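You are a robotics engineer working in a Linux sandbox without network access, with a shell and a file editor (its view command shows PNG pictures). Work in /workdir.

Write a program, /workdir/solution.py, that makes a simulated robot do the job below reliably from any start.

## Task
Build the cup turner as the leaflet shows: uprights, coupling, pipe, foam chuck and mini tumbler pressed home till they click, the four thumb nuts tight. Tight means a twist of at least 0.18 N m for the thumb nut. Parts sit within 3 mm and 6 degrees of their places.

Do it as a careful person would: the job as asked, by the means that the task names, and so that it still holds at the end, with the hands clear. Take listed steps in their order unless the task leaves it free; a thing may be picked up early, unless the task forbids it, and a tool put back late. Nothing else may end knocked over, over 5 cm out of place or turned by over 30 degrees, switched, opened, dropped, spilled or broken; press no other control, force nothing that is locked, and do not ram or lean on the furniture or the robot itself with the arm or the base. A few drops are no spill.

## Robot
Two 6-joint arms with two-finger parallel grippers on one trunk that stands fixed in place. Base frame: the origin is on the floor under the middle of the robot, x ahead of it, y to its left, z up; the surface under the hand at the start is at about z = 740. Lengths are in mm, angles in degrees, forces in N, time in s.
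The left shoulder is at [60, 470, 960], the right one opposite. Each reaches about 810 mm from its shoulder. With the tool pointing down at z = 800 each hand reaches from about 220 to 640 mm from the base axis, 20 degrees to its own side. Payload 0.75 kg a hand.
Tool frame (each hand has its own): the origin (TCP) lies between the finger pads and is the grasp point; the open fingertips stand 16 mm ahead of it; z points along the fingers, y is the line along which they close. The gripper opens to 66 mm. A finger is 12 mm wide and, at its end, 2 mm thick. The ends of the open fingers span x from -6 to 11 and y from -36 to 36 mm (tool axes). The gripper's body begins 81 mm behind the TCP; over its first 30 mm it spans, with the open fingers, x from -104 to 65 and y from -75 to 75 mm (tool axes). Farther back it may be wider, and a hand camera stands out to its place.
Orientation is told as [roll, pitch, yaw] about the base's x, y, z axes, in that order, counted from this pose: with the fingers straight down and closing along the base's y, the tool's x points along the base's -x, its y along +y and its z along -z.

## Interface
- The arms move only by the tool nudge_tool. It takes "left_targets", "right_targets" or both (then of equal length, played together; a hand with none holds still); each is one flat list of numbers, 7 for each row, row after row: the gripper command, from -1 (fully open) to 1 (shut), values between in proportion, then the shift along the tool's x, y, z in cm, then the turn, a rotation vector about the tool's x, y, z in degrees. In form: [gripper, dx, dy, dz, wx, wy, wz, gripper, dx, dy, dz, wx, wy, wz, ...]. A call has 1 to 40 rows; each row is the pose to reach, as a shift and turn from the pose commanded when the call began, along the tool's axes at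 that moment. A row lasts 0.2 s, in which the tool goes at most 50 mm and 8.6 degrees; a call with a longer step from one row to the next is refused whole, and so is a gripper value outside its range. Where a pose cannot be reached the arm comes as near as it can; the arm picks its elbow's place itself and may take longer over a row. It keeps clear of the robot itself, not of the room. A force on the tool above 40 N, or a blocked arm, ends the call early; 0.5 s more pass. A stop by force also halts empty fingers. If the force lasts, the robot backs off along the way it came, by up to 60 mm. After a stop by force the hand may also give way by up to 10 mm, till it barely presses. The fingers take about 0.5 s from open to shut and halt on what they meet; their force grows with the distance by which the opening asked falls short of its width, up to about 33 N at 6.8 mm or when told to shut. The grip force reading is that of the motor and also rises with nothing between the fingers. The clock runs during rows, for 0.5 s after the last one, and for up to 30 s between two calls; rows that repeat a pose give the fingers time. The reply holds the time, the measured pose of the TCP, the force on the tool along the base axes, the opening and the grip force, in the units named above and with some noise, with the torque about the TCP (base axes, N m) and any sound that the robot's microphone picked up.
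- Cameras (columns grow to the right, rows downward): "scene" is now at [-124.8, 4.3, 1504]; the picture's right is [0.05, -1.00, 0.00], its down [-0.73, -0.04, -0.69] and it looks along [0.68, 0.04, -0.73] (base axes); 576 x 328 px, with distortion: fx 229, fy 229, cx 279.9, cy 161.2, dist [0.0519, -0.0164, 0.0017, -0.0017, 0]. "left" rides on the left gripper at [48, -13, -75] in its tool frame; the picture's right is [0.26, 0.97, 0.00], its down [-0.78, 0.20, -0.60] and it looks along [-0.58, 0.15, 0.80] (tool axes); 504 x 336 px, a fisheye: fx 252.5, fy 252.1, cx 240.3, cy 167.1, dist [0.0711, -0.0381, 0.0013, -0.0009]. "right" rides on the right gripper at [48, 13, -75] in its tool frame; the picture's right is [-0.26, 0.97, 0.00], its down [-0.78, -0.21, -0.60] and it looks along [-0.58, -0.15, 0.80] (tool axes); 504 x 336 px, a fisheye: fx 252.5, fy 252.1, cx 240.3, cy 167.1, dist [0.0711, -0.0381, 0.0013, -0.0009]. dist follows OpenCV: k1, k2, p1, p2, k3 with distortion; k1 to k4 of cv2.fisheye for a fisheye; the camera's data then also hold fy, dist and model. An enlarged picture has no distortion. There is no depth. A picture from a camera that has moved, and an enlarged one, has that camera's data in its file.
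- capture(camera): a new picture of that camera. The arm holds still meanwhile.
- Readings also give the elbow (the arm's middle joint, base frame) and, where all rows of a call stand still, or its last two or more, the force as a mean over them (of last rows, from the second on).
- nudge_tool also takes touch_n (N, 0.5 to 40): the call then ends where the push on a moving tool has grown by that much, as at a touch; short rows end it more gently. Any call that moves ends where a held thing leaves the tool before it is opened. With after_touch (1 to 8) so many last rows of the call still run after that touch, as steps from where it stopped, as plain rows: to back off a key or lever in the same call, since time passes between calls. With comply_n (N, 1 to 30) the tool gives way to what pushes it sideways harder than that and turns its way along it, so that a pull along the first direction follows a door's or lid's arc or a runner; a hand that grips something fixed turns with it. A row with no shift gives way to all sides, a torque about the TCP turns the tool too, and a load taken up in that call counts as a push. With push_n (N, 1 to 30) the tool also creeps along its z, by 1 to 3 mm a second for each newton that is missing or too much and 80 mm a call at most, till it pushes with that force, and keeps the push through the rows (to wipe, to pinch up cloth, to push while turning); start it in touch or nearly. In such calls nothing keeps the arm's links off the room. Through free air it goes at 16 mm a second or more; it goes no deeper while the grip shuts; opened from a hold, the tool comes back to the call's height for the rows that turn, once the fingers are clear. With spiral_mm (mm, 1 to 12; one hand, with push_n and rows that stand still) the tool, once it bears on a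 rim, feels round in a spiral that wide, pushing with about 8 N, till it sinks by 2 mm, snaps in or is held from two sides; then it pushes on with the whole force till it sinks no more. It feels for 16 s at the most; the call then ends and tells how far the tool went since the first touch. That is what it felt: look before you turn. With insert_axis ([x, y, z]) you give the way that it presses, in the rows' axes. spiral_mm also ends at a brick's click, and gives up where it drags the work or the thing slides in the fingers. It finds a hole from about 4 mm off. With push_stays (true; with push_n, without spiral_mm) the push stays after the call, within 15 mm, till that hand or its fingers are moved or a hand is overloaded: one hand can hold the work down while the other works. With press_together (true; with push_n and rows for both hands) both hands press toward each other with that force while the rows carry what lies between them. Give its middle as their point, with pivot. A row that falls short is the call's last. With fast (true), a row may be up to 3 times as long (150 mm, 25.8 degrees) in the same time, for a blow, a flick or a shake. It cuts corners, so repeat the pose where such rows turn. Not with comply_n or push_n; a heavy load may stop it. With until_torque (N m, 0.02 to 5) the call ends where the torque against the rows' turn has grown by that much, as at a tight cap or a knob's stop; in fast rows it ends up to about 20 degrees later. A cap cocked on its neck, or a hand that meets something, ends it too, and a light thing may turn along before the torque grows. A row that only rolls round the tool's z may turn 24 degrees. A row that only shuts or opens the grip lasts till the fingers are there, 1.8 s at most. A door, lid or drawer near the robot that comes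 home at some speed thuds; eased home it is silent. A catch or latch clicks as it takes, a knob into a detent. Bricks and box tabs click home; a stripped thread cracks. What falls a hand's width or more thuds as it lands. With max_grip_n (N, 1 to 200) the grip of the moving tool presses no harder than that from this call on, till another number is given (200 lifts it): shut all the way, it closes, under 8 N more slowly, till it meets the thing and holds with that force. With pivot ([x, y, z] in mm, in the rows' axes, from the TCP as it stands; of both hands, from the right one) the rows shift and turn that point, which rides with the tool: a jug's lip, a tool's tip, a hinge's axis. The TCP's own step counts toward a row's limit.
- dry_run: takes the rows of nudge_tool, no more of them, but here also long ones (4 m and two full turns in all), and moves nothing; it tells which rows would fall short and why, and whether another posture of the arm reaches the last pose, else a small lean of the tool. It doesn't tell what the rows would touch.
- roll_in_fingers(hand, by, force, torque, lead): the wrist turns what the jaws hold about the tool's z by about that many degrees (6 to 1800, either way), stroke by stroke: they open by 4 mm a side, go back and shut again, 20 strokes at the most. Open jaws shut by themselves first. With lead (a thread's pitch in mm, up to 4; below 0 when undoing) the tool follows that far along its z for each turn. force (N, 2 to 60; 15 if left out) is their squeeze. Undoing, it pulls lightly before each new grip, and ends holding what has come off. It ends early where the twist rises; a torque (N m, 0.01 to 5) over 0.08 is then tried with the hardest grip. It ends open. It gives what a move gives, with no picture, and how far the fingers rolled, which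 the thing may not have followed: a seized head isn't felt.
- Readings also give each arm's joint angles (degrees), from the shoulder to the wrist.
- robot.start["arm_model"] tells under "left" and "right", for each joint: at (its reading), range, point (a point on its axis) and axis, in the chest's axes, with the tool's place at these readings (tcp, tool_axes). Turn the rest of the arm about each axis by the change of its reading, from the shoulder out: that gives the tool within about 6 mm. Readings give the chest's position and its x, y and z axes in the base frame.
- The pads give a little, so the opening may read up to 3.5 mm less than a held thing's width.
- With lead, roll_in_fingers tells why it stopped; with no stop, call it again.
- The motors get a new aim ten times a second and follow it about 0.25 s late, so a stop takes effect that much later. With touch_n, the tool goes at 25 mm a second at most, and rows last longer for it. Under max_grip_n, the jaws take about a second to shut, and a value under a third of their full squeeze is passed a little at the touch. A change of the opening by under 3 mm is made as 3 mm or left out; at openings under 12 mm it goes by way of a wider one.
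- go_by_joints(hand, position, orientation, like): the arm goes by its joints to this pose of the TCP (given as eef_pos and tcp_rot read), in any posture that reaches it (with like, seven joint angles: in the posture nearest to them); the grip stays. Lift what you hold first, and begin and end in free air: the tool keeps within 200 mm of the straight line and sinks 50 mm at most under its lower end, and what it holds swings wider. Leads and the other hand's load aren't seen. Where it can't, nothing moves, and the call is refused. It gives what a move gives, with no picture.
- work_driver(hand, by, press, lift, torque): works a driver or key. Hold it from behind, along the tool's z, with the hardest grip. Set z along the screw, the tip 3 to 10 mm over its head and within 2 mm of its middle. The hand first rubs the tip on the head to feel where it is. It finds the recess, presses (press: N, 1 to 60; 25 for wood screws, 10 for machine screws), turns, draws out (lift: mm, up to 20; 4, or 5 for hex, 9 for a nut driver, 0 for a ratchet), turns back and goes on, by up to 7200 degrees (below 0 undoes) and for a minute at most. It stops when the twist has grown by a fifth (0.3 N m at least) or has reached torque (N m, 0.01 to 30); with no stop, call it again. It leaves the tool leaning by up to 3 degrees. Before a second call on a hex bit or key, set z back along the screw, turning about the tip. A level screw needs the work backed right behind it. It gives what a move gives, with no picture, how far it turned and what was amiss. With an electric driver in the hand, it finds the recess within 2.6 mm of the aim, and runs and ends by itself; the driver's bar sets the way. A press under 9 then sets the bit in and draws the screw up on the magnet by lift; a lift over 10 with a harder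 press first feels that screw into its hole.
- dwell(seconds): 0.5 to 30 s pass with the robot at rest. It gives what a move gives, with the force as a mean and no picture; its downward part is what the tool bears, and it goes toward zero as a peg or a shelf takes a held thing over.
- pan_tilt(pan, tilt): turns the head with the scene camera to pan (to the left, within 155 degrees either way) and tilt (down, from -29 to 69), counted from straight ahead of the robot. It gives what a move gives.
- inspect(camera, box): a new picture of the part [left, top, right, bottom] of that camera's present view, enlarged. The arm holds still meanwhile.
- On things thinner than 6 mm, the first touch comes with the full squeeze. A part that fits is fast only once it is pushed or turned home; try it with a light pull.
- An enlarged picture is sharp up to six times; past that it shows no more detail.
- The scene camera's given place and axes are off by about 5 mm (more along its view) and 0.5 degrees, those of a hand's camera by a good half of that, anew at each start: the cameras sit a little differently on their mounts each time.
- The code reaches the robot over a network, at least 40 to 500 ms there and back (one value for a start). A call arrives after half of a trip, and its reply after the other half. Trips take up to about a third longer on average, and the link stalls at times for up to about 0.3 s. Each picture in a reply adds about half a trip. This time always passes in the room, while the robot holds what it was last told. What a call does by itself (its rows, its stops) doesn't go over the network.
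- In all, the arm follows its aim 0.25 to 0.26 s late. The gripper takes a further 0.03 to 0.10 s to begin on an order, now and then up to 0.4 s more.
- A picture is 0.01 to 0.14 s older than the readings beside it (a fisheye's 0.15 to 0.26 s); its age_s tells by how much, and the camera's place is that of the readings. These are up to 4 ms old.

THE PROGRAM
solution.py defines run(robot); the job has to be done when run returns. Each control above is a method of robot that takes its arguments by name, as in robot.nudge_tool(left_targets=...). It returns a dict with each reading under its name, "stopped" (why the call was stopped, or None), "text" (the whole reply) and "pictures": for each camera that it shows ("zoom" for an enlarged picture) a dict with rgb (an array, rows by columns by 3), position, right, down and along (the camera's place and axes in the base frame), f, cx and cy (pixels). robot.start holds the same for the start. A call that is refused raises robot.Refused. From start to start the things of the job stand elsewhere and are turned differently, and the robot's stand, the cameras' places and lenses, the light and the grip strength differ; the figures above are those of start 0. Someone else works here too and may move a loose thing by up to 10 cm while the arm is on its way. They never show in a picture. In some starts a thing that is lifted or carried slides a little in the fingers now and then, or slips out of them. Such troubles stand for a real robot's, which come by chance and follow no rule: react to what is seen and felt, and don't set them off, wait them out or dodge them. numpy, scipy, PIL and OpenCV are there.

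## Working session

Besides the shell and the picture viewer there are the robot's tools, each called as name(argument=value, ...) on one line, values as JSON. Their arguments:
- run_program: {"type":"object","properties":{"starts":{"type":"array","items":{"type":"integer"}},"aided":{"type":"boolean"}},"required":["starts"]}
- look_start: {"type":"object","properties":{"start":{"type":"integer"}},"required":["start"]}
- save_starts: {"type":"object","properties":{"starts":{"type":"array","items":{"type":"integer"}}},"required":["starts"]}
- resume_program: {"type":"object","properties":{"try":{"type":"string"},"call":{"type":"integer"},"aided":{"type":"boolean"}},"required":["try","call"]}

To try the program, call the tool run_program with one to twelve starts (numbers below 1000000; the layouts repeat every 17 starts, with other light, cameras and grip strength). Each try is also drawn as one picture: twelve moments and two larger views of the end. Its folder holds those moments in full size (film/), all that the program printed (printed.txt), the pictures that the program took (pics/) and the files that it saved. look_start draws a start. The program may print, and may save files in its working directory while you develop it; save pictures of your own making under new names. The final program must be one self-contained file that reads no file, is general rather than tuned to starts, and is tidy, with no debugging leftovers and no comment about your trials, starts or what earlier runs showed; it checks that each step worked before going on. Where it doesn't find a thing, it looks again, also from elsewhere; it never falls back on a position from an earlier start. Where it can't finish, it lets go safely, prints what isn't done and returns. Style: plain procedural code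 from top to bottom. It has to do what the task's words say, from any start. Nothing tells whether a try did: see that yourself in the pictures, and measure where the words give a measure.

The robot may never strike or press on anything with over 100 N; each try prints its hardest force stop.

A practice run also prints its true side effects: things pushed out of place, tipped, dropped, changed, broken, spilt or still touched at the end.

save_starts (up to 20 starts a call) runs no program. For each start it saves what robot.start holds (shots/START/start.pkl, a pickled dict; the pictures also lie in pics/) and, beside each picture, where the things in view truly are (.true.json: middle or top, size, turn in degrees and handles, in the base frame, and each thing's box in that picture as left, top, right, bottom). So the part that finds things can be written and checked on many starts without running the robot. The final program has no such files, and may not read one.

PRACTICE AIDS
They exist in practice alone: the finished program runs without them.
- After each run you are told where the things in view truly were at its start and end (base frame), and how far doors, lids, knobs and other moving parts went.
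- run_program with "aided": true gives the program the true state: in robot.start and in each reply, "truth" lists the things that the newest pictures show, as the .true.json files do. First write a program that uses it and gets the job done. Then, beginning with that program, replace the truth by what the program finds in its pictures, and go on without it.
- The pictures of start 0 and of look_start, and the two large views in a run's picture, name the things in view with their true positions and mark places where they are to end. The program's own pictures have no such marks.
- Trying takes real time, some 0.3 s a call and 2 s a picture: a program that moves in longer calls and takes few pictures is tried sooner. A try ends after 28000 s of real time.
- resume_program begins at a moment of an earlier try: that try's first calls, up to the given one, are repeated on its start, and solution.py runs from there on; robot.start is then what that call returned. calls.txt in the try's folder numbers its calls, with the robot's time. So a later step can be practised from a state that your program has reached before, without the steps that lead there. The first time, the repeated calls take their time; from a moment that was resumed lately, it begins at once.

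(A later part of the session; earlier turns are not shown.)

```bash
cd /workdir; ls; wc -l src/*.py; cat build.sh; cat solution.py
```

```text
__pycache__
build.sh
core.py
core0.py
dev.py
lib0.py
pics
runs
shots
solution.py
src
start0
tools
   99 src/a_head.py
  153 src/b_solids.py
  122 src/c_parts.py
  140 src/d_vision.py
  207 src/e_arms.py
  143 src/f_paths.py
  204 src/g_look.py
  143 src/h_survey.py
  175 src/i_grips.py
  136 src/j_handle.py
   89 src/k_base.py
  167 src/l_fit.py
   37 src/m_run.py
 1815 total
#!/bin/sh
cd /workdir; cat src/[a-z]_*.py > core.py
import sys; sys.path.insert(0,'/workdir')
import dev,pickle,traceback; from dev import log,np
def run(robot):
    S=dev.load(); dev.watch(S); dev.trace(S); robot=dev.Spy(robot); dev.restore(S,robot,'/workdir/runs/025_start0/state_11.pkl'); dev.use(S,globals())
    try:
        park('right'); S.hold_down('left',[(PIPE_X,-22,AXIS_Z),(PIPE_X,22,AXIS_Z)],[joints('right')],26); relax('left'); glide('left',shift(40*Z)@tool_pose('left')); dev.save(S,'pressed')
        tr=S.travel
        def travel(h,T,*a):
            if arms[h]['held']: fit_held(h,[snap(h,outline_of(MODELS['pipe'],arms[h]['held']['pose'],5))])
            tr(h,T,*a)
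            if arms[h]['held']: fit_held(h,[snap(h,outline_of(MODELS['pipe'],arms[h]['held']['pose'],5))])
        S.travel=travel
        for k in (12,):
            seat=SEATS[k]; log('=====',k,seat['kind']); S.fit_part(spare(seat['kind']),seat); dev.save(S,k)
    except Exception: log(traceback.format_exc()); dev.save(S,'fail')
```

```bash
cd /workdir; cat src/a_head.py src/b_solids.py src/c_parts.py
```

```text
"""Builds the cup turner in the order of its leaflet.

Lengths are in mm and angles in degrees. A pose is a 4 x 4 matrix; most helpers also take stacks of poses.
Every part has a solid model, whose edges are fitted to enlarged pictures to tell where the part is.
"""
import itertools

import cv2
import numpy as np
from scipy.spatial import ConvexHull
from scipy.spatial.transform import Rotation

X, Y, Z = np.eye(3)
HANDS = ("left", "right")

world = {}      # the robot, the table, the cameras' data and the list of things
arms = {}       # for each hand: its calibration, its last command and reading, and what it holds


class Setback(Exception):
    """A step did not go as planned."""


# ---------------------------------------------------------------- poses

def norm(v):
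    return np.linalg.norm(v, axis=-1)


def unit(v):
    return v / (norm(v)[..., None] + 1e-12)


def pose(rotation=np.eye(3), position=(0, 0, 0)):
    T = np.zeros(np.broadcast_shapes(np.shape(rotation)[:-2], np.shape(position)[:-1]) + (4, 4))
    T[..., :3, :3], T[..., :3, 3], T[..., 3, 3] = rotation, position, 1
    return T


def shift(*offset):
    return pose(position=offset[0] if len(offset) == 1 else offset)


def spin(axis, degrees):
    """The rotation matrices for one angle or many."""
    return Rotation.from_rotvec(np.multiply.outer(degrees, unit(np.asarray(axis, float))), degrees=True).as_matrix()


def turn(axis, degrees, centre=(0, 0, 0)):
    R = spin(axis, degrees)
    return pose(R, centre - R @ centre)


def inverse(T):
    return np.linalg.inv(T)


def apply(T, points):
    points = np.asarray(points, float)
    if points.ndim == 1:
        return T[..., :3, :3] @ points + T[..., :3, 3]
    return points @ np.swapaxes(T[..., :3, :3], -1, -2) + T[..., None, :3, 3]


def from_vector(v):
    """The pose of a shift v[:3] and a rotation vector v[3:]."""
    return pose(Rotation.from_rotvec(v[..., 3:], degrees=True).as_matrix(), v[..., :3])


def to_vector(T):
    return np.concatenate([T[..., :3, 3], Rotation.from_matrix(T[..., :3, :3]).as_rotvec(degrees=True)], -1)


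def moved(T, pivot, step):
    """Pose T after a shift step[:3] and a turn step[3:] about the pivot."""
    return shift(pivot) @ from_vector(step) @ shift(-pivot) @ T


def step_between(A, B, point):
    """The step that takes pose A to pose B, counted at a point of the moving frame."""
    return np.r_[apply(B, point) - apply(A, point), to_vector(B @ inverse(A))[3:]]


def angle_between(a, b):
    return np.degrees(np.arccos(np.clip((unit(a) * unit(b)).sum(-1), -1, 1)))


def aligning(a, b, centre=(0, 0, 0)):
    """The shortest turn about centre that takes direction a to direction b."""
    axis = np.cross(a, b)
    return turn(axis if norm(axis) > 1e-6 else np.cross(a, Y if abs(a[1]) < 0.9 else X), angle_between(a, b), centre)


def heading(T):
    return np.degrees(np.arctan2(T[..., 1, 0], T[..., 0, 0]))


def wrapped(degrees):
    return (degrees + 180) % 360 - 180

# ---------------------------------------------------------------- solid models

CELL = 0.2
AXES = {"x": [1, 2, 0], "y": [2, 0, 1], "z": [0, 1, 2]}


def distance_field(outline):
    corner = outline.min(0) - 10
    size = np.ceil((outline.max(0) + 10 - corner) / CELL).astype(int)
    inside = np.zeros(size[::-1], np.uint8)
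    cv2.fillPoly(inside, [np.round((outline - corner) / CELL * 16).astype(np.int32)], 1, shift=4)
    field = cv2.distanceTransform(1 - inside, cv2.DIST_L2, 5) - cv2.distanceTransform(inside, cv2.DIST_L2, 5)
    return corner, (field + inside) * CELL


def prism(axis, outline, low, high, cut=False):
    """An outline drawn across an axis (y-z for x, z-x for y, x-y for z), reaching from low to high along it."""
    outline = np.array(outline, float)
    rings = np.stack([np.c_[outline, np.full(len(outline), float(h))] for h in (low, high)])
    return dict(order=AXES[axis], centre=None, span=(low, high), field=distance_field(outline), rings=rings, cut=cut)


def lathe(axis, profile, centre=(0, 0)):
    """A body of revolution; its profile lists (place along the axis, radius)."""
    profile = np.array(profile, float)
    rings = np.stack([np.c_[arc(centre, r, 0, 352.5, 48), np.full(48, h)] for h, r in profile])
    outline = np.r_[profile, profile[::-1] * [1, -1]]
    return dict(order=AXES[axis], centre=np.array(centre, float), field=distance_field(outline), rings=rings, cut=False)


def wedge(near, far):
    """A convex body between two matching rings of corners."""
    rings = np.array([near, far], float)
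    return dict(order=AXES["z"], planes=ConvexHull(rings.reshape(-1, 3)).equations, rings=rings, cut=False)


def box(x, y, z, cut=False):
    return prism("z", [(x[0], y[0]), (x[1], y[0]), (x[1], y[1]), (x[0], y[1])], *z, cut)


def rod(axis, radius, low, high, centre=(0, 0), cut=False):
    return prism(axis, arc(centre, radius, 0, 352.5, 48), low, high, cut)


def arc(centre, radius, first, last, count=17):
    a = np.radians(np.linspace(first, last, count))
    return np.c_[np.cos(a), np.sin(a)] * radius + centre


def rounded(half_x, half_y, radius):
    signs = [(1, 1), (-1, 1), (-1, -1), (1, -1)]
    return np.vstack([arc(np.multiply(s, (half_x - radius, half_y - radius)), radius, 90 * k, 90 * k + 90, 7)
                      for k, s in enumerate(signs)])


def piece_distance(piece, points):
    if "planes" in piece:
        return (points @ piece["planes"][:, :3].T + piece["planes"][:, 3]).max(-1)
    a, b, c = (points[..., k] for k in piece["order"])
    if piece["centre"] is not None:
        a, b = c, np.hypot(a - piece["centre"][0], b - piece["centre"][1])
    corner, field = piece["field"]
    a, b = (a - corner[0]) / CELL, (b - corner[1]) / CELL
    i, j = np.clip(a, 0, field.shape[1] - 1), np.clip(b, 0, field.shape[0] - 1)
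    d = field[(j + 0.5).astype(int), (i + 0.5).astype(int)] + CELL * np.hypot(a - i, b - j)
    if piece["centre"] is not None:
        return d
    beyond = np.maximum(piece["span"][0] - c, c - piece["span"][1])
    return np.where(np.minimum(d, beyond) > 0, np.hypot(d, beyond), np.maximum(d, beyond))


def distance(model, points):
    """Signed distance of points, given in the model's frame, from its surface."""
    total = np.full(points.shape[:-1], 1e3)
    for piece in model["pieces"]:
        d = piece_distance(piece, points)
        total = np.maximum(total, -d) if piece["cut"] else np.minimum(total, d)
    return total


def piece_edges(piece, step):
    """Points along the edges of a piece's mesh: place, direction and the normals of the two faces that meet there."""
    ring = piece["rings"][..., np.argsort(piece["order"])]
    onward = np.roll(ring, -1, 1)
    faces = unit(np.cross(onward[1:] - ring[:-1], ring[1:] - onward[:-1]))
    cap = unit(np.cross(ring[0], onward[0]).sum(0)) * np.ones_like(ring[:1])
    capped = np.r_[cap, -faces, -cap]
    lines = [(ring, onward, capped[:-1], capped[1:]), (ring[:-1], ring[1:], faces, np.roll(faces, 1, 1))]
    first, last, left, right = (np.concatenate([line[k].reshape(-1, 3) for line in lines]) for k in range(4))
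    length = norm(last - first)
    ends = np.cumsum(length)
    places = np.arange(step / 2, ends[-1], step)
    k = np.searchsorted(ends, places)
    points = last[k] + (first - last)[k] * ((ends[k] - places) / length[k])[:, None]
    return points, unit(last - first)[k], left[k], right[k]


def with_bounds(model, points):
    low, high = points.min(0), points.max(0)
    return dict(model, low=low, high=high, middle=(low + high) / 2, radius=norm(high - low) / 2,
                corners=np.array(list(itertools.product(*zip(low, high)))))


def solid(pieces, step=1.0, shown=lambda points: True):
    """A model made of pieces that are added or cut away in turn; shown picks the edges that pictures show well."""
    for piece in pieces:
        if piece["cut"]:
            beyond = (piece["rings"] + [[-0.5 * Z], [0.5 * Z]])[..., np.argsort(piece["order"])]
            mouths = np.median(distance(dict(pieces=pieces[:1]), beyond), 1) > 0
            piece["span"] = piece["span"] + mouths * np.array([-30, 30])
    edges = [piece_edges(piece, step) for piece in pieces]
    points, along, left, right = (np.concatenate(column) for column in zip(*edges))
    circle = arc((0, 0), 0.7, 11.25, 348.75, 16)
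    around = points[:, None] + circle[:, :1] * left[:, None] + circle[:, 1:] * np.cross(along, left)[:, None]
    filled = (distance(dict(pieces=pieces), around) < 0).mean(1)
    sharp = (left * right).sum(1) < 0.85
    square = (left * right).sum(1) < 0.3
    cut = np.concatenate([np.full(len(e[0]), piece["cut"]) for e, piece in zip(edges, pieces)])
    real = (filled > 0.05) & (filled < 0.95) & ~(square & (np.abs(filled - 0.5) < 0.1)) & (sharp | ~cut)
    k = real & shown(points)
    return with_bounds(dict(pieces=pieces, points=points[k], along=along[k], left=left[k], right=right[k], sharp=sharp[k],
                            length=np.full(k.sum(), step), hull=points[real][ConvexHull(points[real]).vertices]), points[real])


def group(members):
    """One model for several (model, pose) that move together."""
    model = dict(members=members)
    for key in ("points", "hull"):
        model[key] = np.concatenate([apply(T, m[key]) for m, T in members])
    for key in ("along", "left", "right"):
        model[key] = np.concatenate([m[key] @ T[:3, :3].T for m, T in members])
    for key in ("sharp", "length"):
        model[key] = np.concatenate([m[key] for m, _ in members])
    return with_bounds(model, model["hull"])


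def hidden_by(model, place, points, eye, fringe=-0.3):
    """Which points a model at a place hides from the eye; a fringe widens it."""
    if "members" in model:
        return np.any([hidden_by(m, place @ T, points, eye, fringe) for m, T in model["members"]], 0)
    points, eye = apply(inverse(place), points), apply(inverse(place), eye)
    way = eye - points
    way[np.abs(way) < 1e-6] = 1e-6
    a, b = (model["low"] - 1 - points) / way, (model["high"] + 1 - points) / way
    enter = np.maximum(np.minimum(a, b).max(1), 0.8 / norm(way))
    leave = np.minimum(np.maximum(a, b).min(1), 1)
    hidden = leave > enter
    if hidden.any():
        shares = enter[hidden, None] + (leave - enter)[hidden, None] * np.linspace(0, 1, 30) ** 1.5
        samples = points[hidden, None] + shares[..., None] * way[hidden, None]
        hidden[hidden] = distance(model, samples).min(1) < fringe
    return hidden


# ---------------------------------------------------------------- the parts

BASE_TOP, AXIS_HEIGHT, TENON, STUD_Y = 22.0, 79.7, 16.0, 40.0
MOTOR_X, PIPE_X, PAN_X, PEG_X, PEG_Y = -125.0, -8.0, 85.0, -65.5, 48.0
SIDES = (1, -1)


def off_the_ground(points):
    return points[:, 2] > 0.5


def base_model():
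    pieces = [box((-160, 160), (-65, 65), (0, BASE_TOP))]
    pieces += [box((x - half, x + half), (-30.35, 30.35), (BASE_TOP - TENON, BASE_TOP), True) for x, half in ((MOTOR_X, 16.4), (PIPE_X, 10.4))]
    for s in SIDES:
        pieces += [rod("z", 4.4, 4, BASE_TOP, (PEG_X, s * PEG_Y), True),
                   box(sorted((PAN_X + s * 56.8, PAN_X + s * 61.8)), (-21.6, 21.6), (BASE_TOP, 26)),
                   box((PAN_X - 39.6, PAN_X + 39.6), sorted((s * 30, s * 35)), (BASE_TOP, 26))]
    return solid(pieces, 1.5, off_the_ground)


def upright_model(layers, height):
    """An upright of layers (from x, to x, the groove's radius), with two studs."""
    side = np.array([(28, -TENON), (30, 2 - TENON), (30, 0), (50, 0), (50, AXIS_HEIGHT)])
    pieces = [prism("x", np.r_[side, arc((0, AXIS_HEIGHT), groove, 0, -180), side[::-1] * [-1, 1]], low, high) for low, high, groove in layers]
    top = height - TENON
    return solid(pieces + [lathe("z", [(AXIS_HEIGHT, 3), (top - 1, 3), (top, 2.2)], (0, s * STUD_Y)) for s in SIDES])


def clamp_model(half, height, groove):
    outline = np.r_[[(50, 0), (50, height), (-50, height), (-50, 0)], arc((0, 0), groove, 180, 0)]
    return solid([prism("x", outline, -half, half)] + [rod("z", 3.75, 0, height, (0, s * STUD_Y), True) for s in SIDES])


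def nut_model():
    star = arc((0, 0), 1, 0, 355, 72) * (14.25 + 1.25 * np.cos(np.radians(30 * np.arange(72))))[:, None]
    return solid([prism("z", star, 7.6, 16), rod("z", 8, 0, 7.6), rod("z", 3.15, 0, 16, cut=True)], 0.5)


def round_model(profile, bore=None, step=1.0):
    """A part that is round about z; a bore (radius, depth) opens at z = 0."""
    return solid([lathe("z", profile)] + ([rod("z", bore[0], 0, bore[1], cut=True)] if bore else []), step)


def tray_model(holders):
    pieces = [prism("z", rounded(115, 150, 2), 0, 9)]
    pieces += [box((x - a, x + a), (y - b, y + b), (9, height)) for x, y, a, b, height in holders]
    return solid(pieces, 3, lambda points: (points[:, 2] > 8) & (np.abs(points[:, :2] / [113, 148]).max(1) > 1))


MODELS = {
    "leaflet": solid([prism("y", [(0, 0), (262, 152), (0, 250)], -212, 212)], 4, lambda points: points[:, 0] < 0.6 * points[:, 2] + 2),
    "base": base_model(),
    "cord peg": round_model([(0, 3), (1, 4), (69, 4), (70, 3)]),
    "drip pan": solid([prism("z", rounded(55, 28, 5), 0, 18), prism("z", rounded(53, 26, 3), 2, 18, True)]),
    "motor upright": upright_model([(-16, -11.7, 14.1), (-11.7, 11.7, 25.7), (11.7, 16, 14.1)], 149),
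    "pipe upright": upright_model([(-10, 10, 11.2)], 135),
    "motor": round_model([(0, 23.4), (1.6, 25), (20.4, 25), (22, 23.4), (22, 4.9), (29, 4.9), (29, 3.45), (41, 3.45), (42, 2.5)]),
    "motor clamp": clamp_model(16, 36, 25.5),
    "pipe clamp": clamp_model(10, 22, 11.2),
    "washer": round_model([(0, 8.2), (3, 8.2)], (3.85, 3), 0.4),
    "thumb nut": nut_model(),
    "coupling": round_model([(0, 9), (20, 9), (20, 7.5), (29, 7.5), (32, 5.9)], (4.2, 14), 0.5),
    "pipe": round_model([(0, 13.3), (19.5, 13.3), (19.5, 10.7), (183, 10.7), (185, 9.2)], (8, 185), 1.5),
    "foam chuck": round_model([(0, 22), (38, 22), (44, 18.6)], (12, 36)),
    "tumbler": round_model([(0, 26), (77, 26), (80, 23)], (23, 76)),
    "left tray": tray_model([(x, 89, 3, 30, 23) for x in (-100, -60, -22, 6)] + [(69, 89, 10, 30, 25), (63, -31, 8.5, 14, 27)]),
    "right tray": tray_model([(74, -50, 34, 13, 21)] + [(x, -120, 6, 6, 14) for x in (-81, -27, 27, 81)]
                             + [(x, 38, 3, 28, 26) for x in (-86, -62, 18, 77)] + [(x, 116, 3, 15, 27) for x in (-65, 63)]),
}

# How many turns about its z leave a part as it was.
ROUND = 24
SYMMETRY = {"left tray": 2, "right tray": 2, "drip pan": 2, "motor upright": 2, "pipe upright": 2, "motor clamp": 2, "pipe clamp": 2,
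            "thumb nut": 6, **dict.fromkeys(("cord peg", "motor", "washer", "coupling", "pipe", "foam chuck", "tumbler"), ROUND)}

# The ways a part can lie: which of its directions is up.
UPRIGHT, INVERTED, ON_FACE, ON_EDGE = (0, 0, 1), (0, 0, -1), (1, 0, 0), (0, 1, 0)
RESTS = {
    **dict.fromkeys(("leaflet", "base", "left tray", "right tray", "washer"), [UPRIGHT]),
    **dict.fromkeys(("motor upright", "pipe upright"), [UPRIGHT, ON_FACE, ON_EDGE]),
    **dict.fromkeys(("motor clamp", "pipe clamp"), [UPRIGHT, INVERTED, ON_FACE, ON_EDGE]),
    **dict.fromkeys(("coupling", "foam chuck", "tumbler"), [ON_FACE, UPRIGHT, INVERTED]),
    "drip pan": [UPRIGHT, INVERTED, ON_EDGE, ON_FACE], "cord peg": [ON_FACE], "pipe": [(1, 0, 0.015)],
    "motor": [ON_FACE, UPRIGHT, (0.69, 0, -0.72)], "thumb nut": [UPRIGHT, INVERTED, ON_EDGE, (0, 0.81, 0.59)],
}

LYING = turn(Y, 90)

# Where the parts are kept, in their tray's frame.
TRAYS = {
    "left tray": [("motor upright", shift(-80, 89, 9 + TENON)), ("pipe upright", shift(-8, 89, 9 + TENON)),
                  ("motor", shift(48, 89, 37) @ LYING), ("coupling", shift(53, -31, 30) @ LYING),
                  ("motor clamp", shift(-80, -31, 9)), ("pipe clamp", shift(-8, -31, 9))]
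                 + [("washer", shift(x, -123, 19)) for x in (-81, -27, 27, 81)],
    "right tray": [("drip pan", shift(-50, -50, 9)), ("foam chuck", shift(-95, 38, 35) @ LYING),
                   ("tumbler", shift(7, 38, 39) @ LYING), ("pipe", shift(-96, 116, 32) @ LYING)]
                  + [("cord peg", shift(x, -50, 11)) for x in (56, 92)]
                  + [("thumb nut", shift(x, -120, 14)) for x in (-81, -27, 27, 81)],
}

FINGER_X, FINGER_TIP = 3.0, 16.0
TIP = np.array([FINGER_X, 0, FINGER_TIP])


def finger_section(side, back):
    """The corners of a shut finger's cross-section, some way back from its tip."""
    inner, outer = (4.73 + 0.36 * back, 0.1 + 0.099 * back), (4.73 + 0.208 * back, 2.5 + 0.421 * back)
    corners = [(FINGER_X + s * half, side * y, FINGER_TIP - back) for s, (half, y) in ((-1, inner), (1, inner), (1, outer), (-1, outer))]
    return corners[::-side]


FINGERS = [solid([wedge(finger_section(s, 0), finger_section(s, 60)), box((-25, 31), sorted((6 * s, 32 * s)), (-75, -42))],
                 0.5, lambda points: points[:, 2] > -25) for s in SIDES]
PALM = solid([box((-22, 22), (-75, 75), (-97, -72)), box((-112, 15), (-28, 28), (-135, -85)), box((38, 58), (-23, 23), (-90, -70)),
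              box((-38, 38), (-38, 38), (-230, -97))], 8)


def fingers(opening):
    return group([(model, shift(0, s * opening / 2, 0)) for model, s in zip(FINGERS, SIDES)])
```

```bash
cd /workdir; cat src/d_vision.py src/e_arms.py
```

```text
# ---------------------------------------------------------------- fitting models to pictures

def camera_pose(picture):
    axes = np.array([picture["right"], picture["down"], picture["along"]], float).T
    return pose(Rotation.from_matrix(axes).as_matrix(), picture["position"])


def prepare(picture, camera):
    """A view: an enlarged picture with its slopes and thinned edges. The soft rims of shadows are played down."""
    smooth = cv2.GaussianBlur(picture["rgb"].astype(np.float32), (0, 0), 1.1)
    level = smooth - 0.8 * cv2.GaussianBlur(smooth, (0, 0), 3.0)
    scale = 1 / (8 * np.sqrt(120 * (cv2.blur(cv2.blur(smooth.mean(2), (21, 21)), (21, 21)) + 20)))[..., None]
    gx, gy = cv2.Sobel(level, -1, 1, 0) * scale, cv2.Sobel(level, -1, 0, 1) * scale
    xx, xy, yy = (cv2.GaussianBlur((a * b).sum(2), (0, 0), 0.7) for a, b in ((gx, gx), (gx, gy), (gy, gy)))
    strength = np.sqrt(np.hypot(xx - yy, 2 * xy))
    grain = max(float(np.median(np.sqrt(xx + yy))), 0.0015)
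    twice = np.arctan2(2 * xy, xx - yy)
    u, v = np.meshgrid(np.arange(level.shape[1], dtype=np.float32), np.arange(level.shape[0], dtype=np.float32))
    du, dv = np.cos(twice / 2), np.sin(twice / 2)
    ridge = np.all([strength >= cv2.remap(strength, u + s * du, v + s * dv, cv2.INTER_LINEAR) for s in SIDES], 0)
    weight = ridge * strength ** 2 / (strength ** 2 + (3 * grain) ** 2)
    return dict(rgb=smooth, f=picture["f"], centre=np.array([picture["cx"], picture["cy"]]), camera=camera,
                size=np.array(level.shape[1::-1]), slopes=(gx, gy), grain=grain, blurred={}, covers=(),
                edges=np.dstack([weight * np.cos(twice), weight * np.sin(twice)]).astype(np.float32))


def project(view, points):
    local = apply(inverse(view["camera"]), points)
    return local[..., :2] / np.maximum(local[..., 2:], 1) * view["f"] + view["centre"]


def in_picture(view, pixels):
    return np.all((pixels > 3) & (pixels < view["size"] - 4), -1)


def sample(image, pixels):
    pixels = pixels.astype(np.float32)
    return cv2.remap(image, pixels[..., 0], pixels[..., 1], cv2.INTER_LINEAR, borderMode=cv2.BORDER_REPLICATE)


def visible_edges(view, model, T, limit=800):
    """Indices of the model's edge points that show when it has pose T; the view's covers are (model, pose, fringe)."""
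    eye = view["camera"][:3, 3]
    way = apply(inverse(T), eye) - model["points"]
    outline = (way * model["left"]).sum(1) * (way * model["right"]).sum(1) < 0
    k = np.flatnonzero(model["sharp"] | outline)
    k = k[in_picture(view, project(view, apply(T, model["points"][k])))]
    k = k[np.linspace(0, len(k) - 1, min(len(k), limit)).astype(int)]
    for cover, place, fringe in [*view["covers"], (model, T, -0.3)]:
        k = k[~hidden_by(cover, place, apply(T, model["points"][k]), eye, fringe)]
    return k


def edge_normals(view, model, T, k):
    """Edge points, their pixels, the edges' normals there and the share of the picture's edges that each stands for."""
    points = apply(T, model["points"][k])
    pixels = project(view, points)
    along = project(view, points + model["along"][k] @ T[:3, :3].T) - pixels
    length = norm(along) * model["length"][k]
    return points, pixels, unit(along)[:, ::-1] * [1, -1], length / length.sum()


def nearest_edges(view, pixels, normals, spread):
    """For each pixel, how far along its normal the likeliest edge of the picture lies, and how clear that is."""
    steps = np.arange(-np.ceil(2.5 * spread) - 1, np.ceil(2.5 * spread) + 1.1)
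    line = pixels[:, None] + steps[:, None] * normals[:, None]
    gx, gy = (sum(sample(g, line + side * normals[:, None, ::-1] * [1, -1]) for side in (-2, 0, 2)) / 3 for g in view["slopes"])
    nx, ny = normals.T[:, :, None, None].astype(np.float32)
    across, lengthwise = norm(gx * nx + gy * ny), norm(gx * ny - gy * nx)
    before, here, after = across[:, :-2], across[:, 1:-1], across[:, 2:]
    place = steps[1:-1] + np.clip(0.5 * (before - after) / np.minimum(before + after - 2 * here, -1e-9), -0.5, 0.5)
    strength = np.maximum(here - 2 * lengthwise[:, 1:-1], 0) * (here >= before) * (here > after)
    appeal = np.sqrt(strength) * np.exp(-0.5 * (place / spread) ** 2)
    best = np.arange(len(pixels)), appeal.argmax(1)
    return place[best], strength[best] ** 2 / (strength[best] ** 2 + (2.5 * view["grain"]) ** 2)


def pixel_rates(view, points, normals, pivot):
    """How far edge points move along their normals in the picture for each component of a step."""
    local = apply(inverse(view["camera"]), points)
    depth = local[:, 2:]
    rate = np.c_[normals, -(normals * local[:, :2]).sum(1, keepdims=True) / depth] * view["f"] / depth
    rate = rate @ view["camera"][:3, :3].T
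    return np.c_[rate, np.radians(np.cross(points - pivot, rate))]


def doubt_of(shifts, turns, axes=np.eye(4)):
    """The covariance of a step, from its spreads along and about a frame's axes."""
    R = np.kron(np.eye(2), axes[:3, :3])
    return R @ np.diag(np.r_[np.ones(3) * shifts, np.ones(3) * turns] ** 2) @ R.T


def edge_evidence(view, model, T, k, spread):
    """For the edge points k: their rates, their gaps to the picture's edges, how clear those are, and their shares."""
    points, pixels, normals, share = edge_normals(view, model, T, k)
    return pixel_rates(view, points, normals, apply(T, model["middle"])), *nearest_edges(view, pixels, normals, spread), share


def refine(views, model, guess, doubt, start=None, spreads=(5, 3, 2, 1.3, 1, 1)):
    """Fits the model's edges in one view or more. doubt is the covariance of a step from the guess, about the model's middle."""
    T = guess if start is None else start
    prior = np.linalg.inv(doubt)
    for n, spread in enumerate(spreads):
        if n % 3 == 0:
            shown = [(view, k) for view in views for k in [visible_edges(view, model, T)] if len(k) >= 12]
        if not shown:
            return dict(pose=guess, score=0.0, doubt=doubt, surprise=0.0)
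        rates, gap, clarity, share = (np.concatenate(column) for column in zip(*[edge_evidence(view, model, T, k, spread) for view, k in shown]))
        so_far, step = step_between(guess, T, model["middle"]), np.zeros(6)
        for _ in range(3):
            weight = 60 * share * clarity / (1 + ((gap - rates @ step) / (0.6 * spread)) ** 2) ** 2 / (0.6 * spread) ** 2
            evidence = rates.T @ (rates * weight[:, None])
            step = np.linalg.solve(evidence + prior, rates.T @ (weight * gap) - prior @ so_far)
        T = moved(T, apply(T, model["middle"]), step)
    agreement = clarity * np.exp(-0.5 * ((gap - rates @ step) / 0.9) ** 2)
    return dict(pose=T, score=float(share @ agreement) / len(shown), doubt=np.linalg.inv(evidence + prior),
                surprise=float((so_far + step) @ prior @ (so_far + step)))


def best_shifts(view, model, T, reach, count=2, blur=2.0):
    """Scores and poses near T, shifted across the line of sight by up to reach mm, at which the edges agree best."""
    k = visible_edges(view, model, T, 220)
    if len(k) < 12:
        return []
    _, pixels, normals, share = edge_normals(view, model, T, k)
    if blur not in view["blurred"]:
        view["blurred"][blur] = cv2.GaussianBlur(view["edges"], (0, 0), blur)[::2, ::2] * blur * 2.5
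    per_mm = view["f"] / apply(inverse(view["camera"]) @ T, model["middle"])[2]
    half = int(np.clip(reach * per_mm / 2, 1, 70)) + 1
    field = np.pad(view["blurred"][blur], ((half, half), (half, half), (0, 0)))
    windows = np.lib.stride_tricks.sliding_window_view(field, (2 * half + 1, 2 * half + 1), (0, 1))
    u, v = np.round(pixels / 2).astype(int).T
    twice = np.c_[normals[:, 0] ** 2 - normals[:, 1] ** 2, 2 * normals[:, 0] * normals[:, 1]]
    score = np.tensordot((twice * share[:, None]).astype(np.float32), windows[v, u], 2)
    rows, columns = np.nonzero(score >= cv2.dilate(score, np.ones((5, 5), np.uint8)))
    best = np.argsort(-score[rows, columns])[:count]
    return [(score[row, column], shift(view["camera"][:3, :2] @ [column - half, row - half] * 2 / per_mm) @ T)
            for row, column in zip(rows[best], columns[best])]


# ---------------------------------------------------------------- the arms

SHOULDERS = {"left": np.array([60.0, 470, 960]), "right": np.array([60.0, -470, 960])}
UPPER_ARM, FOREARM, HAND = np.array([60.0, 0, 300]), 300.0, 199.8
JOINT_LOW, JOINT_HIGH = np.array([-130, -80, 24, -140, 16, -164]), np.array([130, 63, 165, 140, 119, 164])
STIFFNESS = np.array([2.5, 6, 8, 1.4, 2, 0.27])                  # N m for a degree
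JOINT_SCATTER = np.array([0.08, 0.15, 0.12, 0.1, 0.12, 0.12])
FLANGE, DOWN = spin(Y, 90), np.diag([-1.0, 1, -1])


def arm_poses(hand, q):
    """The tool's pose, the elbow and the wrist for one set of joint angles or many."""
    R = spin(Z, q[..., 0]) @ spin(Y, q[..., 1])
    elbow = SHOULDERS[hand] + R @ UPPER_ARM
    R = R @ spin(Y, q[..., 2] - 90)
    wrist = elbow + FOREARM * R[..., 0]
    R = R @ spin(X, q[..., 3]) @ spin(Y, q[..., 4]) @ spin(X, q[..., 5]) @ FLANGE
    return pose(R, wrist + HAND * R[..., 2]), elbow, wrist


def joints_for(hand, T):
    """Joint angles for one tool pose or many; beyond reach the arm is stretched toward it."""
    x, y, z = (T[..., :3, 3] - HAND * T[..., :3, 2] - SHOULDERS[hand]).T
    out, upper = np.hypot(x, y), norm(UPPER_ARM)
    span = np.hypot(out, z)
    rise = np.arctan2(z, out) + np.arccos(np.clip((upper ** 2 + span ** 2 - FOREARM ** 2) / (2 * upper * span), -1, 1))
    waist = np.degrees(np.arctan2(y, x))
    shoulder = np.degrees(np.arctan2(UPPER_ARM[2], UPPER_ARM[0]) - rise)
    dip = np.degrees(np.arctan2(upper * np.sin(rise) - z, out - upper * np.cos(rise)))
    M = spin(Y, -dip) @ spin(Z, -waist) @ T[..., :3, :3] @ FLANGE.T
    wrist = np.degrees([np.arctan2(M[..., 1, 0], -M[..., 2, 0]), np.arccos(np.clip(M[..., 0, 0], -1, 1)),
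                        np.arctan2(M[..., 0, 1], M[..., 0, 2])])
    return np.stack([waist, shoulder, dip - shoulder + 90, *wrist], -1)


def joint_room(q):
    """Degrees left to the nearest joint limit."""
    return np.minimum(q - JOINT_LOW, JOINT_HIGH - q).min(-1)


def friction_band(hand, q):
    """A joint comes to rest in a band beside its aim: the band's middle and half its width."""
    T, elbow, wrist = arm_poses(hand, q)
    lever = 0.83 * elbow + 1.02 * wrist + 0.4 * T[..., :3, 3] - 2.25 * SHOULDERS[hand]
    load = 9.81e-3 * (lever * spin(Z, q[..., 0])[..., 0]).sum(-1)[..., None] * np.eye(6)[1]
    return [0, 0.23, 0.34, 0, 0, 0] + 0.142 * load, arms[hand]["friction"] + 0.099 * load


def read_pose(reply, hand):
    return pose(Rotation.from_euler("xyz", reply[hand + "_tcp_rot"], degrees=True).as_matrix() @ DOWN, reply[hand + "_eef_pos"])


def joints(hand):
    """The true joint angles: the readings and their calibrated offsets."""
    return arms[hand]["read"] + arms[hand]["offsets"]


def tool_pose(hand):
    return arm_poses(hand, joints(hand))[0]


def take_readings(reply):
    world["clicks"] += any(line.startswith("heard") and ("snap" in line or "click" in line) for line in reply["text"].splitlines())
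    for hand, arm in arms.items():
        arm.update(read=joints_for(hand, read_pose(reply, hand)), opening=reply[hand + "_gripper_width"],
                   squeeze=reply[hand + "_grip_force"], twist=read_pose(reply, hand)[:3, 2] @ reply[hand + "_wrist_torque"],
                   force=np.array(reply.get(hand + "_mean force", reply[hand + "_force"])))
        if arm["held"]:
            put(arm["held"], tool_pose(hand) @ arm["held"]["in hand"])
    return reply


def resting_aim(hand, q):
    """The aim at which the joints stay at q and press on nothing."""
    return q - arms[hand]["offsets"] - friction_band(hand, q)[0]


def forget_aim(hand):
    """After the robot has moved by itself, its aim is taken to lie in the middle of the friction band."""
    arms[hand].update(aim=resting_aim(hand, joints(hand)), trust=0.0)


def send(aims, **options):
    """Runs rows of joint aims for one hand or both. The last aim of the shorter list is held."""
    count = max(len(rows) for rows in aims.values())
    aims = {hand: np.vstack([arms[hand]["aim"], rows] + [rows[-1]] * (count - len(rows))) for hand, rows in aims.items()}
    tools = [arm_poses(hand, rows)[0] for hand, rows in aims.items()]
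    steps = np.array([to_vector(inverse(T[:-1]) @ T[1:]) for T in tools])
    splits = np.maximum(norm(steps[..., :3]) / 47, norm(steps[..., 3:]) / 8.2).max(0).astype(int) + 1
    places = np.concatenate([k + np.arange(1, n + 1) / n for k, n in enumerate(splits)])
    for chunk in np.array_split(places, np.ceil(len(places) / 40)):
        targets = {}
        for hand, rows in aims.items():
            q = np.array([np.interp(chunk, np.arange(count + 1), column) for column in rows.T]).T
            v = to_vector(inverse(arm_poses(hand, arms[hand]["aim"])[0]) @ arm_poses(hand, q)[0])
            targets[hand + "_targets"] = np.c_[np.full(len(q), arms[hand]["grip"]), v[:, :3] / 10, v[:, 3:]].ravel().tolist()
            arms[hand]["aim"] = q[-1]
        reply = take_readings(world["robot"].nudge_tool(**targets, **options))
        if reply["stopped"]:
            for hand in aims:
                forget_aim(hand)
            raise Setback(f"the move was stopped: {reply['stopped']}")
    return reply


def paced(hand, path, speed):
    """Rows along a path of joint angles, at up to speed mm/s and gentle at both ends."""
    T = arm_poses(hand, path)[0]
    steps = to_vector(inverse(T[:-1]) @ T[1:])
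    turns = np.maximum(norm(steps[:, 3:]), 0.7 * np.abs(np.diff(path, axis=0)).max(1))
    rows = np.r_[0, np.cumsum(np.maximum(norm(steps[:, :3]) / (0.2 * speed), turns / min(7.5, speed / 12)) + 1e-6)]
    weights = np.r_[0.5, np.ones(int(rows[-1])), 0.5] if rows[-1] > 0.5 else np.ones(1)
    return np.array([np.interp(np.cumsum(weights) / weights.sum() * rows[-1], rows, column) for column in path.T]).T


def aims_for(hand, rows):
    """Aims that lead each joint through its friction to the wanted angles."""
    steps = np.diff(np.vstack([joints(hand), rows]), axis=0)
    way = np.sign(steps) * (np.abs(steps) > 0.035 / len(rows))
    return resting_aim(hand, rows) + way * friction_band(hand, rows)[1], way[-1]


def follow(hand, path, speed, free=True):
    """Moves along a path of joint angles. In free air it learns from where the joints end."""
    arm, rows = arms[hand], paced(hand, path, speed)
    aims, way = aims_for(hand, rows)
    send({hand: np.vstack([aims, aims[-1], resting_aim(hand, rows[-1])])})
    if free:
        miss = joints(hand) - rows[-1]
        arm["aim"] = arm["aim"] + miss * (1 - 0.7 * arm["trust"])
        arm["friction"] = np.clip(arm["friction"] - 0.12 * arm["trust"] * way * np.clip(miss, -0.3, 0.3), 0.03, 0.8)
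        arm["trust"] = min(arm["trust"] + 0.5, 1)


def straight_line(hand, start, end):
    step = step_between(start, end, np.zeros(3))
    shares = np.linspace(0, 1, int(max(norm(step[:3]) / 8, norm(step[3:]) / 3)) + 2)
    return joints_for(hand, moved(start, start[:3, 3], shares[:, None] * step))


def glide(hand, target, speed=100, free=True):
    path = straight_line(hand, tool_pose(hand), target)
    if joint_room(path).min() < min(-7, joint_room(path[0]) - 1) or np.abs(np.diff(path, axis=0)).max() > 25:
        raise Setback("the arm can't go there in a straight line")
    follow(hand, path, speed, free)


def joint_rates(hand, point):
    """The step of a point of the tool for a degree of each joint, as columns."""
    T = arm_poses(hand, joints(hand) + 0.01 * np.r_[np.zeros((1, 6)), np.eye(6)])[0]
    return np.array([step_between(T[0], turned, point) for turned in T[1:]]).T / 0.01


def settle(hand, target, point, way, across=0.5, along=1.2):
    """Brings a point of the tool to its place within tolerances across and along a way.
    Every joint that moves adds an error of its own, so the last corrections use as few joints as will do."""
    weights = np.diag([1 / across] * 3 + [1 / 1.0] * 3)
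    weights[:3, :3] -= np.outer(way, way) * (1 / across - 1 / along)
    for attempt in range(9):
        miss = step_between(tool_pose(hand), target, point)
        if norm(weights @ miss) < 1 + 0.1 * attempt:
            return
        if norm(miss[:3]) > 5 or norm(miss[3:]) > 3:
            if attempt > 1:
                raise Setback("something is in the hand's way")
            glide(hand, target, 70)
            continue
        rates, choices = weights @ joint_rates(hand, point), []
        for used in list(itertools.product((0, 1), repeat=6))[1:]:
            change = np.linalg.solve((rates * used).T @ (rates * used) + np.eye(6), (rates * used).T @ weights @ miss)
            choices.append((np.hypot(norm(weights @ miss - rates @ change), np.linalg.norm(rates * used * JOINT_SCATTER)), change))
        follow(hand, joints(hand) + np.outer([0, 1], min(choices, key=lambda choice: choice[0])[1]), 60)


def strain(hand, point, force):
    """How far the joints' aims must lead for a point of the tool to push with a force."""
    return np.degrees(joint_rates(hand, point)[:3].T @ force) / 1000 / STIFFNESS


def push_aim(hand, point, force):
    """The aim at which a point of the tool pushes with a force from where it is."""
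    lead = strain(hand, point, force)
    return resting_aim(hand, joints(hand)) + lead + friction_band(hand, joints(hand))[1] * np.clip(lead / 0.2, -1, 1)


def relax(hand):
    send({hand: [resting_aim(hand, joints(hand))] * 2})


def roll(hand, by, opening, step=23, **options):
    """Sets the fingers and turns the last joint alone; tells whether the turn was stopped."""
    arm = arms[hand]
    arm["grip"] = 1 - opening / 33
    rows = [(arm["grip"], 0, 0, 0, 0, 0, angle) for angle in np.linspace(0, by, int(abs(by) / step) + 2)]
    reply = take_readings(world["robot"].nudge_tool(**{hand + "_targets": np.ravel(rows).tolist()}, **options))
    arm["aim"][5] += by
    if reply["stopped"]:
        forget_aim(hand)
    return bool(reply["stopped"])


def set_opening(hand, opening, **options):
    """Opens the fingers to a width; 0 shuts them with their whole force."""
    arms[hand]["grip"] = float(np.clip(1 - opening / 33, -1, 1))
    send({hand: [arms[hand]["aim"]] * 2}, **options)
```

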